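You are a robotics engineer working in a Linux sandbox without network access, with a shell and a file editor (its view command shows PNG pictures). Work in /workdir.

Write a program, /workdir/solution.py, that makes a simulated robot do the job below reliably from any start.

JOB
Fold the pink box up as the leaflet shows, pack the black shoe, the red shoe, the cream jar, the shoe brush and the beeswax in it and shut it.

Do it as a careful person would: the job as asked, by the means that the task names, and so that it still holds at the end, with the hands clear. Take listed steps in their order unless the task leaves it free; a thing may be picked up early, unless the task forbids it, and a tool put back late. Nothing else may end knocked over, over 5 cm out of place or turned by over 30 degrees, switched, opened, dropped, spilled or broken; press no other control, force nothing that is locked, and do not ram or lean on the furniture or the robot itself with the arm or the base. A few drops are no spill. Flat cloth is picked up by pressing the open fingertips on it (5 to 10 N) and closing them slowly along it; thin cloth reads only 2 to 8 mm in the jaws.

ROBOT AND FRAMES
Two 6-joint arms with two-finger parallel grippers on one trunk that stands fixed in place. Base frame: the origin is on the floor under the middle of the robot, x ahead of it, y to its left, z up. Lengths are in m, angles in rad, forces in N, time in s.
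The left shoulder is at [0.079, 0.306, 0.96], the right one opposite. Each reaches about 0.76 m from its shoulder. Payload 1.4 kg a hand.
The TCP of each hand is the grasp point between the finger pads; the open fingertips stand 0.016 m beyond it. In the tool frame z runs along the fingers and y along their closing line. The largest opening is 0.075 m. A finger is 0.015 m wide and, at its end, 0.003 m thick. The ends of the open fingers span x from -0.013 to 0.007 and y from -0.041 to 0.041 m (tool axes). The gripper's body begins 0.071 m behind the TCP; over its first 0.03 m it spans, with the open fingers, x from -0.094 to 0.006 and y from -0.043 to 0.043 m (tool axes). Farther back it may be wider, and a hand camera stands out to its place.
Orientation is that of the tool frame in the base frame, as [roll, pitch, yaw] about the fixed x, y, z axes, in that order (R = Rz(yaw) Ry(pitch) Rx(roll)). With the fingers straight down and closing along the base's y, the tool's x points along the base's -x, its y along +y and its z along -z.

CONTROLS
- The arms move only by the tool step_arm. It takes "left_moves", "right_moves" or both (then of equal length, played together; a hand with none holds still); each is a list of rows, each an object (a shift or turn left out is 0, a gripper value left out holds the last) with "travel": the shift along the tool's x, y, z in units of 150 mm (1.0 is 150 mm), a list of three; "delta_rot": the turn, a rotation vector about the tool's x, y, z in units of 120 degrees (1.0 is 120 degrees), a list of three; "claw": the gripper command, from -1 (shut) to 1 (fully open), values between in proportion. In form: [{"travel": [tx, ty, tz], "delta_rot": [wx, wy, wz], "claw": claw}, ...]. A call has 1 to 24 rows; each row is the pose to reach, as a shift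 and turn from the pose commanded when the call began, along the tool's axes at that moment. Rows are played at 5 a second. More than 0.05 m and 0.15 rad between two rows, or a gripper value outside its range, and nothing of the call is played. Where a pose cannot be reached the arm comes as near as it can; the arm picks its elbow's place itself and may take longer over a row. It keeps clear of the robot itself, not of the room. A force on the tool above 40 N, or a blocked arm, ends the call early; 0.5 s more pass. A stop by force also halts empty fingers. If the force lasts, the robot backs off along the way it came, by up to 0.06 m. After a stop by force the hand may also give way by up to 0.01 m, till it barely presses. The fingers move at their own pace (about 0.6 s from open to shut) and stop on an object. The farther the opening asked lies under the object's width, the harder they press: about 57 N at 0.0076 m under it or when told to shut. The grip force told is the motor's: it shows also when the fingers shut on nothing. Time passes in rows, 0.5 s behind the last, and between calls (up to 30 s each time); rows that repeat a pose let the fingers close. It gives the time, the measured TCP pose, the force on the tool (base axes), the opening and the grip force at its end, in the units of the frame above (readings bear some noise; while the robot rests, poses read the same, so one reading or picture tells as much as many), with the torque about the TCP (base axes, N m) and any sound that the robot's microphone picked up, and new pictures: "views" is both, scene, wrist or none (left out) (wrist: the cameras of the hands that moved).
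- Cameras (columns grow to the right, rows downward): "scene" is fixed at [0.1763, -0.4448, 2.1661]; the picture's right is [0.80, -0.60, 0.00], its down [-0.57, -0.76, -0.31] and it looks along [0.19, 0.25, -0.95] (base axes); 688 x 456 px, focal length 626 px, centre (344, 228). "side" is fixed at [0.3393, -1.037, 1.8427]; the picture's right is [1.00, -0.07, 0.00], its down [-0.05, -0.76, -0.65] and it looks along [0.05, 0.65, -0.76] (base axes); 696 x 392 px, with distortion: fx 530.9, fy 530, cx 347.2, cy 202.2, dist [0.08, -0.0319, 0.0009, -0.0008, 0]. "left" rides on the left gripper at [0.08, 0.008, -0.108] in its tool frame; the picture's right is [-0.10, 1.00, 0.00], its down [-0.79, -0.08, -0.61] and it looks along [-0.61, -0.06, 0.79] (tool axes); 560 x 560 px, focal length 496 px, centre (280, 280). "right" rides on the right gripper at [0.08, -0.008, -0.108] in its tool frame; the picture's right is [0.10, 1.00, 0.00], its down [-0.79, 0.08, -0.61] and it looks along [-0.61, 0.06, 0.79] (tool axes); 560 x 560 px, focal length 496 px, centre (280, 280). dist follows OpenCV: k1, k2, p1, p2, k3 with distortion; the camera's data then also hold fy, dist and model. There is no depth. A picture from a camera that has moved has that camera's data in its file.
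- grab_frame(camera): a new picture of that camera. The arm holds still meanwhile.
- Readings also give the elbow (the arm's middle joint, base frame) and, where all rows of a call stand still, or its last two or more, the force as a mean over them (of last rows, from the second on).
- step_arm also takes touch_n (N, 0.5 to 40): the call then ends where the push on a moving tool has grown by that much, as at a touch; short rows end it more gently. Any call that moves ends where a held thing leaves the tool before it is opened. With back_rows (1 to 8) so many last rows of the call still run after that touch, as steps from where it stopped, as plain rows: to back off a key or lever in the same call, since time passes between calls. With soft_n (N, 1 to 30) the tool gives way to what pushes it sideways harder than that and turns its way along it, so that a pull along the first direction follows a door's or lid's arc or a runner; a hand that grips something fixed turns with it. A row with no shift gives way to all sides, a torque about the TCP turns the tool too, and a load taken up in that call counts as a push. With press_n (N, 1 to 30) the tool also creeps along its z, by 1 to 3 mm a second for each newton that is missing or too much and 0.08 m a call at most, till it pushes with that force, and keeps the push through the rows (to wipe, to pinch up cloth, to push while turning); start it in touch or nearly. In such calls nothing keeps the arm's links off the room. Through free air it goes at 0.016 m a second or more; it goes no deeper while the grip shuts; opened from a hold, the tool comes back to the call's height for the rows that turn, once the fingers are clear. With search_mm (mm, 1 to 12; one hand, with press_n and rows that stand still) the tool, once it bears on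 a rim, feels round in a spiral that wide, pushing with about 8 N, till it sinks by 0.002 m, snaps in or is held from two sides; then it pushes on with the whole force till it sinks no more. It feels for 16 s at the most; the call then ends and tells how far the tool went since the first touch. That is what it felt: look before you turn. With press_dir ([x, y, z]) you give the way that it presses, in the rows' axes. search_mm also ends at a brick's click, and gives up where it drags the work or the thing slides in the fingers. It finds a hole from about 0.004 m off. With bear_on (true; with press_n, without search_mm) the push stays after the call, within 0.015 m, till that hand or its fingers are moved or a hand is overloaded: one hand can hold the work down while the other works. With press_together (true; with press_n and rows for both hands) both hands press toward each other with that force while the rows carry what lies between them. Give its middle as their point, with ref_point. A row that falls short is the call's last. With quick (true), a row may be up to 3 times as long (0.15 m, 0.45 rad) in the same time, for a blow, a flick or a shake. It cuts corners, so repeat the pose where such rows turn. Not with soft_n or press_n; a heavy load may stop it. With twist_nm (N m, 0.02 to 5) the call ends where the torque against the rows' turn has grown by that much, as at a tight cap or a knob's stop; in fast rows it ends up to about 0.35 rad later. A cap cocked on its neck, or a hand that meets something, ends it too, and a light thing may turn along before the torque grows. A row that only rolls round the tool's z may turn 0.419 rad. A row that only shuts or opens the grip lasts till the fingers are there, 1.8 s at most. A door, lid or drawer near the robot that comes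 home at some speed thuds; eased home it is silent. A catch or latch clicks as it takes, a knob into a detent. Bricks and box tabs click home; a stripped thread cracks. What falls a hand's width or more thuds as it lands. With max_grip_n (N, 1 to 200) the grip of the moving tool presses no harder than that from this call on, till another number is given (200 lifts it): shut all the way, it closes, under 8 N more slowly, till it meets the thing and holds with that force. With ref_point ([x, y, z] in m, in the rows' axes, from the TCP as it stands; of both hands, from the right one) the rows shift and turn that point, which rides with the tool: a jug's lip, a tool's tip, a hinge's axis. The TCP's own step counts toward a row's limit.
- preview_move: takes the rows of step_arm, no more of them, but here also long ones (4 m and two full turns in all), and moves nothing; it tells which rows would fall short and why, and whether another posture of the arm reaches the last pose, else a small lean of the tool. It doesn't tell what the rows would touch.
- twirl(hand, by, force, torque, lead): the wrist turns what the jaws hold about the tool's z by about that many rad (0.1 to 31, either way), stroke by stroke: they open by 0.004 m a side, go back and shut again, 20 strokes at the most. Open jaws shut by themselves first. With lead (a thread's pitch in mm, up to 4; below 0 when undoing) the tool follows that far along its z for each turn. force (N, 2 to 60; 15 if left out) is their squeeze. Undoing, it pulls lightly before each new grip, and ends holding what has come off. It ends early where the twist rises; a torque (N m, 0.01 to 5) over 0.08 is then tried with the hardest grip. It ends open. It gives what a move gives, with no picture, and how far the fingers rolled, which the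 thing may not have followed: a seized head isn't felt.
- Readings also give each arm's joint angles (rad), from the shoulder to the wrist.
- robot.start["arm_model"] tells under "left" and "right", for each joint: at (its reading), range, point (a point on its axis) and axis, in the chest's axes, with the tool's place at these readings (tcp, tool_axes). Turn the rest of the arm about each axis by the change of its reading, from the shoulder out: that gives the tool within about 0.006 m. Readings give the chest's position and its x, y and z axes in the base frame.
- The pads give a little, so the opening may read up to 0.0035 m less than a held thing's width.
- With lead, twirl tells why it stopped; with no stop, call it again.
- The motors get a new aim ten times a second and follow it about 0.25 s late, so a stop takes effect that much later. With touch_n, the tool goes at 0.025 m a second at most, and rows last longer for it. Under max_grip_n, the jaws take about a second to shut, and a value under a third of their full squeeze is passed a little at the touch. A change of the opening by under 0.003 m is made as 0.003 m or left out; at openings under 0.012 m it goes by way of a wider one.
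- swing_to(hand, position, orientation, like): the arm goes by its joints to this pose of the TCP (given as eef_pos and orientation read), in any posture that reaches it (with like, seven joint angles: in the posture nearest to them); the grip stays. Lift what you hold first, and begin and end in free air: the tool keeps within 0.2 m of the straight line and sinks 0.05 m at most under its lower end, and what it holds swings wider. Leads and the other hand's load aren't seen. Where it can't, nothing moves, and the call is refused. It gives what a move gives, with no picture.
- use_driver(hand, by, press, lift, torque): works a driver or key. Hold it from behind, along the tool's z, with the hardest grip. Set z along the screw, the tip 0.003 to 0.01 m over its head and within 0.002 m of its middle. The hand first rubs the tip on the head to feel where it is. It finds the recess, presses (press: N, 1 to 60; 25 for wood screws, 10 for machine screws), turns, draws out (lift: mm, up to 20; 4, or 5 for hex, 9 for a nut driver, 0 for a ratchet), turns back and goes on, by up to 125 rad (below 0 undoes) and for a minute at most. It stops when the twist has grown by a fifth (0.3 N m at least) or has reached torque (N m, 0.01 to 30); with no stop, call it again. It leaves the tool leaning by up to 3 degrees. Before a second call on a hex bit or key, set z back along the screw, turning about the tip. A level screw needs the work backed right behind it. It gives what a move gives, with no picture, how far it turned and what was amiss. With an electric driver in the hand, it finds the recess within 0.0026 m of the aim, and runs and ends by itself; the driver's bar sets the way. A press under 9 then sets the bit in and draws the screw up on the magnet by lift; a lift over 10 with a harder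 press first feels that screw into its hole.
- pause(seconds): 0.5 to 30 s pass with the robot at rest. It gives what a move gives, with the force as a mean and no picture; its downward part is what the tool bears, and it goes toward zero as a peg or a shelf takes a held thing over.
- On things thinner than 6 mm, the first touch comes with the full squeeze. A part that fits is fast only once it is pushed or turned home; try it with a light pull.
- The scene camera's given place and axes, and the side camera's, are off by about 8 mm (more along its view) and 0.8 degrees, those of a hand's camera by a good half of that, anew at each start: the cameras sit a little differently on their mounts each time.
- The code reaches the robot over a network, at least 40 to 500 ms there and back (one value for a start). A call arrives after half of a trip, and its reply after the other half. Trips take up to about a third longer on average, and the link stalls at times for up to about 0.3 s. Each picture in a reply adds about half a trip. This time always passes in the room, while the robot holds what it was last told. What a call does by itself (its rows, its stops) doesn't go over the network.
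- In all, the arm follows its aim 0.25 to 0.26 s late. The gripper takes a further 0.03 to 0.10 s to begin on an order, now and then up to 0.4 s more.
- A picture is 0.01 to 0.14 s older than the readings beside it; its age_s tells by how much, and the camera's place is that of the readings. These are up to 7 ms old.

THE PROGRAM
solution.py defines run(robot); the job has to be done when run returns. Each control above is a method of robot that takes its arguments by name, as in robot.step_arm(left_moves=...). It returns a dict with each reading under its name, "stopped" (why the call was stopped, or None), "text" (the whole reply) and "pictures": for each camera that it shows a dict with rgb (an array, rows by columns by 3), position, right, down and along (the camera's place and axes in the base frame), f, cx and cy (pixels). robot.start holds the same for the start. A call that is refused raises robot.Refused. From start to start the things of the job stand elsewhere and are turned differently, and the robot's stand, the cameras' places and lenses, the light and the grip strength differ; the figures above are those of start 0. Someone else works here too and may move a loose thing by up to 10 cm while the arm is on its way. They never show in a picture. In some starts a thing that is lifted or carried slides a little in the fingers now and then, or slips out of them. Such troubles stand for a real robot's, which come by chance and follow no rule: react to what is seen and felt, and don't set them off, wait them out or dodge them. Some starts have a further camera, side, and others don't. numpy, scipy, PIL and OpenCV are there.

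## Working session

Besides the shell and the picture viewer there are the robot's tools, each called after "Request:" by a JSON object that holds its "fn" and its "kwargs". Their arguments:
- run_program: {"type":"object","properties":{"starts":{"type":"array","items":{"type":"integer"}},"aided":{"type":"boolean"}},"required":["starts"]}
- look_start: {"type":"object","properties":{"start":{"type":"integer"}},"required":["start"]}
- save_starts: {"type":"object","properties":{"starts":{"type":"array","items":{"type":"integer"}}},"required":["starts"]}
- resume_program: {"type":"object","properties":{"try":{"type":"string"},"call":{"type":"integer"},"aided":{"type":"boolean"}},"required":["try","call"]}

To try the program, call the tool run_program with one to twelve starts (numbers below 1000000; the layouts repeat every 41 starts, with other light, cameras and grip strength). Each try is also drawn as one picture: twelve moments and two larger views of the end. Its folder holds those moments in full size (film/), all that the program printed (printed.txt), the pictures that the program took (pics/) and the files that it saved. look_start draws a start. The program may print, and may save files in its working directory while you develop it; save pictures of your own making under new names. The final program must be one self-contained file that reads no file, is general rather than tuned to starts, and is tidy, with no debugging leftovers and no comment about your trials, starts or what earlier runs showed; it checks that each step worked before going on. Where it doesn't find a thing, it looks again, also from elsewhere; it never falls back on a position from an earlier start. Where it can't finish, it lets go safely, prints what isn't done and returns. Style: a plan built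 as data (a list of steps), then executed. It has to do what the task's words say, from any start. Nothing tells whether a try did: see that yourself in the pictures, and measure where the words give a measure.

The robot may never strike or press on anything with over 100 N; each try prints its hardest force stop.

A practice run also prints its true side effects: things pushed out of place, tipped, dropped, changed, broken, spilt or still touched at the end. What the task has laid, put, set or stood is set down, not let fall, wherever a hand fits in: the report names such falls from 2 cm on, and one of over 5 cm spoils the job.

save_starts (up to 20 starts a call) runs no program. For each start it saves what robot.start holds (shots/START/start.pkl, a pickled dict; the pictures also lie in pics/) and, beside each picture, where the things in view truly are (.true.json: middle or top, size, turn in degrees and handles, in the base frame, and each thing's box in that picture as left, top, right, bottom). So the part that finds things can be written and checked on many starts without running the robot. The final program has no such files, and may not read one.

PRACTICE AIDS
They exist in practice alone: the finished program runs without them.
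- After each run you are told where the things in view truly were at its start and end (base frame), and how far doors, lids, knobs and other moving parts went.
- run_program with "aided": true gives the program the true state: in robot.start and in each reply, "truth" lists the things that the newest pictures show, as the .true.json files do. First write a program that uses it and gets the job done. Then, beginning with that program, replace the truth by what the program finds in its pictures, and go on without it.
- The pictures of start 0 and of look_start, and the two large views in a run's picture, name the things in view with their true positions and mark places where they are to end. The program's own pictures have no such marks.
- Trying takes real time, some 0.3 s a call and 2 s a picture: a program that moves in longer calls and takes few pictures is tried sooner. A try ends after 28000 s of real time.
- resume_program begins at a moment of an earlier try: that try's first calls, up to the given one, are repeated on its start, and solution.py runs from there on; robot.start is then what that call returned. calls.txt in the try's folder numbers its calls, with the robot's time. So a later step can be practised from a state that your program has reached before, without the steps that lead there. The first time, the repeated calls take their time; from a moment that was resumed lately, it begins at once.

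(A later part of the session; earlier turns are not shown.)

```bash
cd /workdir && ls && wc -l src/* && cat mk.sh
```

```text
__pycache__
dev.py
dry.py
dryrun.py
fit1.py
fit2.py
lib0.py
lib1.py
lib2.py
log.pkl
maps.py
mk.sh
mont.py
off1.py
off2.py
off3.py
off4.py
off5.py
old
pics
runs
scan1.py
scan2.py
shots
solution.py
src
start0
t0.py
t1.py
tab.py
top.py
v
x1.py
x2.py
x3.py
x4.py
x5.py
y1.py
y10.py
y11.py
y2.py
y3.py
y4.py
y5.py
y6.py
y7.py
y8.py
y9.py
  233 src/a_geom.py
   86 src/b_box.py
  190 src/c_arm.py
  239 src/d_see.py
   96 src/e_start.py
  165 src/f_plan.py
  314 src/g_fold.py
   50 src/h_move.py
   49 src/i_shut.py
   79 src/j_pack.py
 1501 total
#!/bin/bash
# ./mk.sh X.py [checkpoint.pkl]
cd /workdir; cat src/*.py dev.py $(echo $1 | tr , " ") > solution.py
if [ -n "$2" ]; then echo "DEV.resume = '$(base64 -w0 $2)'" >> solution.py; python3 -c "import pickle;print('call',pickle.load(open('$2','rb'))['calls'])"; fi
python3 -m py_compile solution.py
```

```bash
cd /workdir && cat src/a_geom.py src/b_box.py
```

```text
"""Fold the pink box from its flat blank, pack five things into it and shut it.

Lengths are in mm and poses are 4x4 matrices. Angles are in degrees, but for joint angles (rad).
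The geometry works on whole arrays of poses at once.
"""
import copy
import functools
import itertools
import re

import cv2
import numpy as np
from scipy.ndimage import map_coordinates
from scipy.spatial import cKDTree
from scipy.spatial.transform import Rotation

HANDS = ("left", "right")
OTHER = {"left": "right", "right": "left"}
SIDE = {"left": 1, "right": -1}
TABLE = 740.0
NOTHING = np.zeros((0, 3))
THINGS = {"black shoe": (112, 45, 30), "red shoe": (112, 45, 30), "cream jar": (44, 44, 30),
          "shoe brush": (85, 26, 26), "beeswax": (50, 30, 22)}


class Stuck(Exception):
    """A step cannot be finished."""


# ---------------------------------------------------------------- poses

def sin(degrees):
    return np.sin(np.radians(degrees))


def cos(degrees):
    return np.cos(np.radians(degrees))


def bearing(x, y):
    return np.degrees(np.arctan2(y, x))


def wrap(degrees, period=360.0):
    return (degrees + period / 2) % period - period / 2


def length(vectors):
    return np.linalg.norm(vectors, axis=-1)


def unit(vectors):
    return vectors / (length(vectors)[..., None] + 1e-12)


def shift(x=0.0, y=0.0, z=0.0):
    pose = np.zeros(np.broadcast(x, y, z).shape + (1, 1)) + np.eye(4)
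    pose[..., 0, 3], pose[..., 1, 3], pose[..., 2, 3] = x, y, z
    return pose


def _about(i, j, degrees):
    pose = np.zeros(np.shape(degrees) + (1, 1)) + np.eye(4)
    pose[..., i, i] = pose[..., j, j] = cos(degrees)
    pose[..., j, i] = sin(degrees)
    pose[..., i, j] = -pose[..., j, i]
    return pose


def rx(degrees):
    return _about(1, 2, degrees)


def ry(degrees):
    return _about(2, 0, degrees)


def rz(degrees):
    return _about(0, 1, degrees)


def pose_of(axes, position=(0, 0, 0)):
    pose = shift(*position)
    pose[:3, :3] = axes
    return pose


def nudge(six):
    """The pose of a shift (mm) and a rotation vector (degrees)."""
    return pose_of(cv2.Rodrigues(np.radians(six[3:6]))[0], six[:3])


def inverse(pose):
    result = pose.copy()
    result[..., :3, :3] = pose[..., :3, :3].swapaxes(-1, -2)
    result[..., :3, 3:] = -result[..., :3, :3] @ pose[..., :3, 3:]
    return result


def apply(pose, points):
    offset = pose[..., :3, 3]
    return np.asarray(points, float) @ pose[..., :3, :3].swapaxes(-1, -2) + (offset if np.ndim(points) == 1 else offset[..., None, :])


def turn_of(pose):
    return Rotation.from_matrix(pose[:3, :3]).as_rotvec(degrees=True)


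def blend(a, b, share):
    step = inverse(a) @ b
    return a @ nudge(np.r_[step[:3, 3], turn_of(step)] * share)


def grid(*axes):
    return np.array(list(itertools.product(*axes)), float)


# ---------------------------------------------------------------- kinematics

DOWN = ry(180)                      # fingers straight down, closing along y
TIP = 16.0                          # the fingertips' place along the tool's z
OPEN = 75.0
UPPER_ARM, FOREARM, FOREARM_DROP, WRIST = 264.0, 245.0, 60.0, 74.0
LOWER_ARM, ELBOW_ZERO = np.hypot(FOREARM, FOREARM_DROP), 90 - bearing(FOREARM, FOREARM_DROP)
FOOT = {hand: shift(60, 300 * SIDE[hand], 960) for hand in HANDS}
LINK_STEPS = (shift(), shift(20), shift(z=UPPER_ARM), shift(FOREARM, 0, FOREARM_DROP), shift(WRIST), shift())
FLANGE = ry(90) @ shift(44.0, 0, 166.4)
AXES = (2, 1, 1, 1, 2, 0)
LOW = np.array([-2.58, -1.536, -1.536, -1.536, -1.536, -2.059])
HIGH = np.array([2.58, 2.059, 1.483, 1.536, 1.536, 2.059])
STIFFNESS = np.array([80e3, 80e3, 80e3, 10e3, 10e3, 10e3])      # N mm / rad
FLEX = np.array([0.5, 0.5, 1.0, 15.0, 15.0, 15.0]) * 1e-6       # rad / N mm, unseen by the motors
LOAD_FLEX = 0.4 * FLEX
FRICTION = np.array([0.004, 0.0045, 0.004, 0.005, 0.005, 0.005])  # rad by which a joint trails
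LINK_WEIGHTS = ((1, (0, 0, 132), 12.8), (2, (122, 0, 30), 9.8), (3, (0, 0, 0), 4.4),
                (4, (0, 0, 0), 3.9), (6, (-30, 0, -100), 7.4))


def links(hand, q):
    """The frames of the six joints and of the tool."""
    frames, frame = [], FOOT[hand]
    for step, axis, angle in zip(LINK_STEPS, AXES, np.moveaxis(np.degrees(q), -1, 0)):
        frame = frame @ step @ (rx, ry, rz)[axis](angle)
        frames.append(frame)
    return frames + [frame @ FLANGE]


def forward(hand, q):
    return links(hand, q)[6]


def solve(hand, pose):
    """The joint angles for a tool pose."""
    wrist = inverse(FOOT[hand]) @ pose @ inverse(FLANGE)
    x, y, z = np.moveaxis(wrist[..., :3, 3], -1, 0)
    swivel = bearing(x, y)
    axes = rz(-swivel) @ wrist
    pitch, yaw = bearing(axes[..., 0, 0], -axes[..., 2, 0]), np.degrees(np.arcsin(np.clip(axes[..., 1, 0], -1, 1)))
    rest = rz(-yaw) @ ry(-pitch) @ axes
    out, up = np.hypot(x, y) - 20 - WRIST * cos(pitch), z + WRIST * sin(pitch)
    bend = np.degrees(np.arccos(np.clip((out ** 2 + up ** 2 - UPPER_ARM ** 2 - LOWER_ARM ** 2) / (2 * UPPER_ARM * LOWER_ARM), -1, 1)))
    shoulder, elbow = bearing(up, out) - bearing(UPPER_ARM + LOWER_ARM * cos(bend), LOWER_ARM * sin(bend)), bend - ELBOW_ZERO
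    return np.radians(np.stack([swivel, shoulder, elbow, wrap(pitch - shoulder - elbow), yaw,
                                bearing(rest[..., 1, 1], rest[..., 2, 1])], -1))


def slack(q):
    """How far joint angles lie inside the arm's limits, in mm or in hundredths of a radian; below 0 is out of reach."""
    bend = np.maximum(np.degrees(q[..., 2]) + ELBOW_ZERO, 0)
    span = np.hypot(UPPER_ARM + LOWER_ARM * cos(bend), LOWER_ARM * sin(bend))
    return np.minimum(100 * np.minimum(q - LOW, HIGH - q).min(-1), UPPER_ARM + LOWER_ARM - 4 - span)


def torques(frames, point, force):
    """The joint torques with which the arm exerts a force at a point."""
    origins = np.stack([frame[..., :3, 3] for frame in frames[:6]], -2)
    axes = np.stack([frame[..., :3, axis] for frame, axis in zip(frames, AXES)], -2)
    return (np.cross(point[..., None, :] - origins, np.asarray(force)[..., None, :]) * axes).sum(-1)


def sag(frames):
    """How far the links bend beyond the motors under their own weight."""
    return FLEX * sum(torques(frames, apply(frames[link], centre), (0, 0, -weight)) * (np.arange(6) <= link)
                      for link, centre, weight in LINK_WEIGHTS)


# The arm as balls (centre and radius), link by link. The jaws' balls are counted from the pad.
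JAW_BALLS = np.array([(7, 1, 9, 0), (-15, 19, -19, 0), (-65, 32, -50, 0), (16, 9, -53, 2)])
LINK_BALLS = {6: np.array([(-93, 50, -69, 1), (-93, -50, -69, 1), (-59, 50, -92, 0), (-59, -50, -92, 0), (-12, 48, -81, 0),
                           (-12, -48, -81, 0), (-103, 0, -84, 2), (-28, 0, -133, 26), (-40, 0, -165, 28), (-54, 0, -153, 30),
                           (10, 0, -118, 0), (47, 0, -128, 2), (87, 0, -125, 9)]),
              4: np.array([(-4, 0, -16, 33)]),
              3: np.array([(10, 0, 0, 52), (78, 0, 60, 37), (57, 0, 59, 36), (-5, 29, 7, 26), (-5, -29, 7, 26), (72, 0, 38, 34)]),
              2: np.array([(212, 0, 52, 43), (175, 0, 53, 36), (143, 0, 75, 41), (100, 0, 59, 33), (25, 0, 68, 80), (-4, 0, 2, 62)])}
RADII = np.concatenate([JAW_BALLS, JAW_BALLS, *LINK_BALLS.values()])[:, 3].astype(np.float32)
BEHIND_HAND = slice(2 * len(JAW_BALLS) + len(LINK_BALLS[6]), None)
BEAM = np.array([(-100, -430, 782), (166, 430, 870)])           # it carries the arms


def balls(frames, gap):
    jaw = JAW_BALLS[:, :3] + np.multiply.outer(gap, [(0, 0.5, 0)])
    return np.concatenate([apply(frames[6], jaw), apply(frames[6], jaw * (1, -1, 1))]
                          + [apply(frames[link], group[:, :3]) for link, group in LINK_BALLS.items()], -2).astype(np.float32)


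def beam_distance(points):
    return length(np.maximum(np.maximum(BEAM[0] - points, points - BEAM[1]), 0))


# The hand more finely: a finger's far edge and thickness along the tool's z, and the blocks behind the fingers.
FINGER_Z, FINGER_EDGE, FINGER_BACK = (-40, -31, -12, TIP), (-94, -45, -27, -6.3), (24, 15.4, 7.5, 2.7)
BLOCKS = np.array([((-94, -45, -90), (7, 45, -62)), ((-76, -32, -200), (-12, 32, -85)), ((0, -20, -138), (98, 20, -104))])


def hand_clearance(tool, gap, points):
    """How far the hand is from the nearest of the points."""
    if not len(points):
        return np.full(np.shape(gap), np.inf)
    x, y, z = np.moveaxis(apply(inverse(tool), points).astype(np.float32), -1, 0)
    aside = abs(y) - np.asarray(gap)[..., None] / 2
    parts = [(0.75 * (np.interp(z, FINGER_Z, FINGER_EDGE) - x), x - 6.6, -aside, aside - np.interp(z, FINGER_Z, FINGER_BACK), z - TIP, -70 - z)]
    parts += [(low[0] - x, x - high[0], abs(y) - high[1], low[2] - z, z - high[2]) for low, high in BLOCKS.astype(np.float32)]
    return np.min([functools.reduce(np.maximum, sides).min(-1) for sides in parts], 0)


def hand_bottom(tool, gap):
    """The height of the hand's lowest point, its fingers aside."""
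    up = tool[..., 2, :3]
    knuckles = np.minimum(-94 * up[..., 0], 6.6 * up[..., 0]) - abs(up[..., 1]) * (gap / 2 + 24) - 40 * up[..., 2]
    blocks = (BLOCKS * up[..., None, None, :]).min(-2).sum(-1).min(-1)
    return tool[..., 2, 3] + np.minimum(knuckles, blocks)


# ---------------------------------------------------------------- the blank

CARD = 3.0


def _mirrored(half):
    return half + [(-x, y) for x, y in reversed(half)]


def _panels():
    """name: (parent, a point of the crease, bearing away from the crease, outline), all in the flat blank."""
    panels = {
        "base": (None, None, None, _mirrored([(121.5, -70.7), (121.5, 67.4)])),
        "front wall": ("base", (0, -70.7), -90, _mirrored([(121.7, -111.8), (121.7, -70.7)])),
        "wall top": ("front wall", (0, -111.8), -90, _mirrored([(119, -118.4), (119, -111.8)])),
        "inner wall": ("wall top", (0, -118.4), -90, _mirrored([(116.1, -158.3), (119, -118.4)])),
        "back wall": ("base", (0, 67.4), 90, _mirrored([(121.7, 67.4), (121.7, 108.5)])),
        "lid": ("back wall", (0, 108.5), 90, _mirrored([(117.4, 108.5), (117.4, 236.6)])),
        "lid flap": ("lid", (0, 236.6), 90, _mirrored([(111.9, 236.6), (100.7, 269.1)])),
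    }
    for end, sign in (("left", -1), ("right", 1)):
        outward = 90 - 90 * sign
        for name, parent, crease, away, outline in (
                ("side", "base", (121.5, -1.8), outward, [(121.5, -67.4), (162.6, -67.4), (162.6, 63.8), (121.5, 63.8)]),
                ("front ear", end + " side", (142.8, -67.4), -90,
                 [(124.7, -121.2), (150.9, -121.2), (160.9, -101), (160.9, -67.4), (124.7, -67.4)]),
                ("back ear", end + " side", (142.8, 63.8), 90,
                 [(124.7, 63.8), (160.9, 63.8), (160.9, 92), (150.9, 112.2), (124.7, 112.2)]),
                ("wing", "lid", (117.4, 183.0), outward,
                 [(117.4, 114.3), (124.5, 116), (131, 120.7), (138.5, 129.2), (150.3, 149.4), (150.3, 216.9), (117.4, 229.7)]),
                ("tab", "inner wall", None, None, [(50.6, -161.2), (82.5, -161.2), (84.5, -158.3), (48.6, -158.3)])):
            panels[f"{end} {name}"] = (parent, crease and (sign * crease[0], crease[1]), away,
                                       [(sign * x, y) for x, y in outline[::sign]])
    return panels


PANELS = _panels()
HINGES = [name for name, panel in PANELS.items() if panel[1]]
CREASE = {name: shift(*PANELS[name][1], CARD / 2) @ rz(PANELS[name][2]) for name in HINGES}
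UNCREASE = {name: inverse(frame) for name, frame in CREASE.items()}


def _rim(outline, spacing=4.0):
    """Points along a counter-clockwise outline at mid thickness, and the outline's direction there."""
    points, directions = [], []
    for a, b in zip(outline, outline[1:] + outline[:1]):
        a, b = np.array([*a, CARD / 2]), np.array([*b, CARD / 2])
        count = int(length(b - a) // spacing)
        points += [a + (b - a) * (i + 0.5) / count for i in range(count)]
        directions += [unit(b - a)] * count
    return np.array(points), np.array(directions)


RIMS = {name: _rim(panel[3]) for name, panel in PANELS.items()}
SLABS = {name: np.array([(x, y, z) for x, y in panel[3] for z in (0, CARD)]) for name, panel in PANELS.items()}
FACES = {name: rim[0][::2] for name, rim in RIMS.items()}
FACES["lid"] = np.r_[FACES["lid"], grid(range(-102, 103, 17), range(124, 222, 16), [CARD / 2])]


def unfold(box, angles):
    """The pose that carries each panel from the flat blank to its place."""
    poses = {}
    for name, (parent, crease, _, _) in PANELS.items():
        poses[name] = poses[parent] if parent else box
        if crease:
            poses[name] = poses[name] @ CREASE[name] @ ry(-angles[name]) @ UNCREASE[name]
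    return poses


def crease_frame(angles, name):
    return unfold(np.eye(4), angles)[PANELS[name][0]] @ CREASE[name]


def family(*names):
    """Panels with all that hangs on them."""
    children = [child for child, panel in PANELS.items() if panel[0] in names]
    return [*names, *family(*children)] if names else []


def surface(angles, without=(), lowest=12.0):
    """Points on the panels that stand off the table, in the box's frame."""
    parts = [apply(pose, FACES[name]) for name, pose in unfold(np.eye(4), angles).items() if name not in without]
    points = np.concatenate(parts)
    return points[points[:, 2] > lowest]
```

```bash
cd /workdir && cat src/c_arm.py
```

```text
# ---------------------------------------------------------------- arms

class Pose:
    """Where the tool is to be: its true pose, the jaws' opening and the force it exerts at a point of the tool."""

    def __init__(self, tool, gap=None, force=(0, 0, 0), at=(0, 0, TIP)):
        self.tool, self.gap = tool, gap
        self.force, self.at = np.array(force, float), np.array(at, float)

    def toward(self, other, share):
        gap = None if other.gap is None else self.gap + (other.gap - self.gap) * share
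        at = other.at if other.force.any() else self.at
        return Pose(blend(self.tool, other.tool, share), gap, self.force + (other.force - self.force) * share, at)

    def moved(self, frame):
        return Pose(frame @ self.tool, self.gap, self.force @ frame[:3, :3].T, self.at)

    def point(self, tool=None):
        return apply(self.tool if tool is None else tool, self.at[..., None, :])[..., 0, :]

    def __getitem__(self, index):
        return Pose(self.tool[index], self.gap[index], self.force[index], self.at[index])


def stack(poses):
    """Many poses as one that holds arrays."""
    return Pose(*(np.array([getattr(pose, name) for pose in poses], float) for name in ("tool", "gap", "force", "at")))


class Arm:
    """One arm, steered in true poses: its calibration, give under load and friction are made up for."""

    def __init__(self, cell, hand):
        self.cell, self.hand = cell, hand
        self.goal = Pose(np.eye(4), self.gap())
        self.resume()

    def reading(self, name):
        return self.cell.readings[f"{self.hand}_{name}"]

    def read_pose(self):
        return pose_of(Rotation.from_euler("xyz", self.reading("orientation")).as_matrix(),
                       np.array(self.reading("eef_pos")) * 1000)

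    def joints(self):
        return solve(self.hand, self.read_pose())

    def gap(self):
        return self.reading("finger_gap") * 1000

    def force(self):
        return np.array(self.reading("ft_force"))

    def bent_joints(self):
        """The joint angles with the links' bend under their weight and under the force asked for."""
        q = self.joints()
        frames = links(self.hand, q)
        return q + sag(frames) - LOAD_FLEX * torques(frames, self.goal.point(frames[6]), self.goal.force)

    def tool(self):
        world = self.cell.world
        return world.stand(self.hand) @ forward(self.hand, self.bent_joints() + world.offsets(self.hand))

    def push(self):
        """The force that the tool exerts, from how far its joints give way."""
        q = self.joints()
        frames = links(self.hand, q)
        give = (torques(frames, self.goal.point(frames[6]), np.eye(3)) / STIFFNESS).T
        return np.linalg.lstsq(give, self.command - self.trail - self.trim - q, rcond=None)[0]

    def plan(self, pose):
        """The readings to expect at a pose, the command that gives them, and the margin to the arm's limits."""
        q = solve(self.hand, inverse(self.cell.world.stand(self.hand)) @ pose.tool)
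        frames = links(self.hand, q)
        load = torques(frames, pose.point(frames[6]), pose.force)
        expected = q - self.cell.world.offsets(self.hand) - sag(frames) + LOAD_FLEX * load
        command = expected + load / STIFFNESS
        return expected, command, np.minimum(slack(q), slack(command))

    def swing(self, pose):
        """Go by the joints to a pose in free air."""
        expected, command, margin = self.plan(pose)
        if margin < 0:
            raise Stuck(f"the {self.hand} arm cannot reach its place")
        target, sign = forward(self.hand, command), -SIDE[self.hand]
        like = [sign * command[0], command[1], 0.0, command[2] + np.pi / 2, command[3],
                np.pi / 2 - sign * command[4], sign * command[5]]
        self.cell.call("swing_to", hand=self.hand, position=(target[:3, 3] / 1000).tolist(),
                       orientation=Rotation.from_matrix(target[:3, :3]).as_euler("xyz").tolist(),
                       like=[float(angle) for angle in like])
        self.goal = Pose(pose.tool, self.goal.gap)
        self.command, self.aim = command, command
        self.trail, self.trim = np.zeros(6), np.zeros(6)
        if pose.gap is not None and abs(pose.gap - self.goal.gap) > 0.5:
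            self.move(pose)

    def row_count(self, before, after, step, turn):
        """How many rows the way between two poses takes."""
        _, commands, margins = self.plan(stack([before, after]))
        if margins[1] < 0:
            raise Stuck(f"the {self.hand} arm cannot reach its place")
        way = inverse(forward(self.hand, commands[0])) @ forward(self.hand, commands[1])
        return int(max(length(way[:3, 3]) / step, length(turn_of(way)) / turn)) + 1

    def encode(self, rows):
        """The rows of one call of step_arm; each joint is led by as much as its friction holds it back."""
        origin, moves = inverse(forward(self.hand, self.command)), []
        for pose, aim in zip(rows, self.plan(stack(rows))[1]):
            self.trail = np.clip(self.trail + 2 * (aim - self.aim), -FRICTION, FRICTION)
            self.goal, self.aim = pose, aim
            self.command = np.clip(aim + self.trail + self.trim, LOW + 0.003, HIGH - 0.003)
            way = origin @ forward(self.hand, self.command)
            moves.append({"travel": (way[:3, 3] / 150).tolist(), "delta_rot": (turn_of(way) / 120).tolist(),
                          "claw": float(np.clip(2 * pose.gap / OPEN - 1, -1, 1))})
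        return moves

    def move(self, *poses, **options):
        return self.cell.move({self: poses}, **options)

    def settle(self, within=0.8):
        """Trim the command in free air till the fingertips stand where they should."""
        for _ in range(4):
            miss = inverse(self.goal.tool) @ self.tool()
            if np.linalg.norm(apply(miss, (0, 0, TIP)) - (0, 0, TIP)) < within and np.linalg.norm(turn_of(miss)) < 0.5:
                return
            error = self.plan(self.goal)[0] - self.joints()
            self.trail = np.clip(self.trail + 4 * error, -FRICTION, FRICTION)
            self.trim = np.clip(self.trim + 0.7 * error, -0.012, 0.012)
            self.move(self.goal)

    def resume(self):
        """Take the arm's measured place as its command, after a call that ended short."""
        self.goal = Pose(np.eye(4), self.goal.gap)
        self.goal.tool = self.tool()
        self.command, self.aim = self.joints(), self.joints()
        self.trail, self.trim = np.zeros(6), np.zeros(6)


class Cell:
    """The robot, its latest readings and what is known of its surroundings."""

    def __init__(self, robot):
        self.robot, self.readings = robot, robot.start
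        self.world = World()
        self.near_edge, self.left_edge = 0.0, 1000.0
        self.fixtures, self.things = NOTHING, {}
        self.arms = {hand: Arm(self, hand) for hand in HANDS}

    def inside_table(self, points):
        return np.minimum(points[..., 0] - self.near_edge, self.left_edge - points[..., 1])

    def clutter(self, without=None):
        return np.concatenate([self.fixtures] + [apply(pose, thing_points(name)) for name, pose in self.things.items() if name != without])

    def obstacles(self, without=None):
        return np.r_[apply(self.world.box(), surface(self.world.angles())), self.clutter(without)]

    def call(self, name, **arguments):
        reply = getattr(self.robot, name)(**arguments)
        if "left_eef_pos" in reply:
            self.readings = reply
        return reply

    def move(self, ways, step=25.0, turn=6.0, holding=False, **options):
        """Move one arm, or both in step, through poses; False if that was cut short. A slip ends it only while holding."""
        rows = {arm: [arm.goal] for arm in ways}
        for poses in zip(*ways.values()):
            ends = {arm: Pose(pose.tool, rows[arm][-1].gap if pose.gap is None else pose.gap, pose.force, pose.at)
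                    for arm, pose in zip(ways, poses)}
            count = max(arm.row_count(rows[arm][-1], end, step, turn) for arm, end in ends.items())
            for arm, end in ends.items():
                rows[arm] += [rows[arm][-1].toward(end, (i + 1) / count) for i in range(count)]
        for first in range(1, len(next(iter(rows.values()))), 24):
            kept = {arm: arm.goal for arm in self.arms.values()}
            reply = self.call("step_arm", **{f"{arm.hand}_moves": arm.encode(way[first:first + 24]) for arm, way in rows.items()}, **options)
            if reply["stopped"] or "out of reach" in reply["text"]:
                for arm in self.arms.values():
                    arm.resume()
                if holding or "left the tool" not in (reply["stopped"] or ""):
                    return False
                first += int(re.search(r"stopped in row (\d+)", reply["text"])[1]) - 1
                count = len(next(iter(rows.values())))
                return self.move({arm: rows.get(arm, [goal] * count)[first:] for arm, goal in kept.items()}, step, turn, **options)
        return True

    def look(self, camera):
        picture = self.call("grab_frame", camera=camera)["pictures"][camera]
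        return View(camera, picture, self.arms.get(camera))
```

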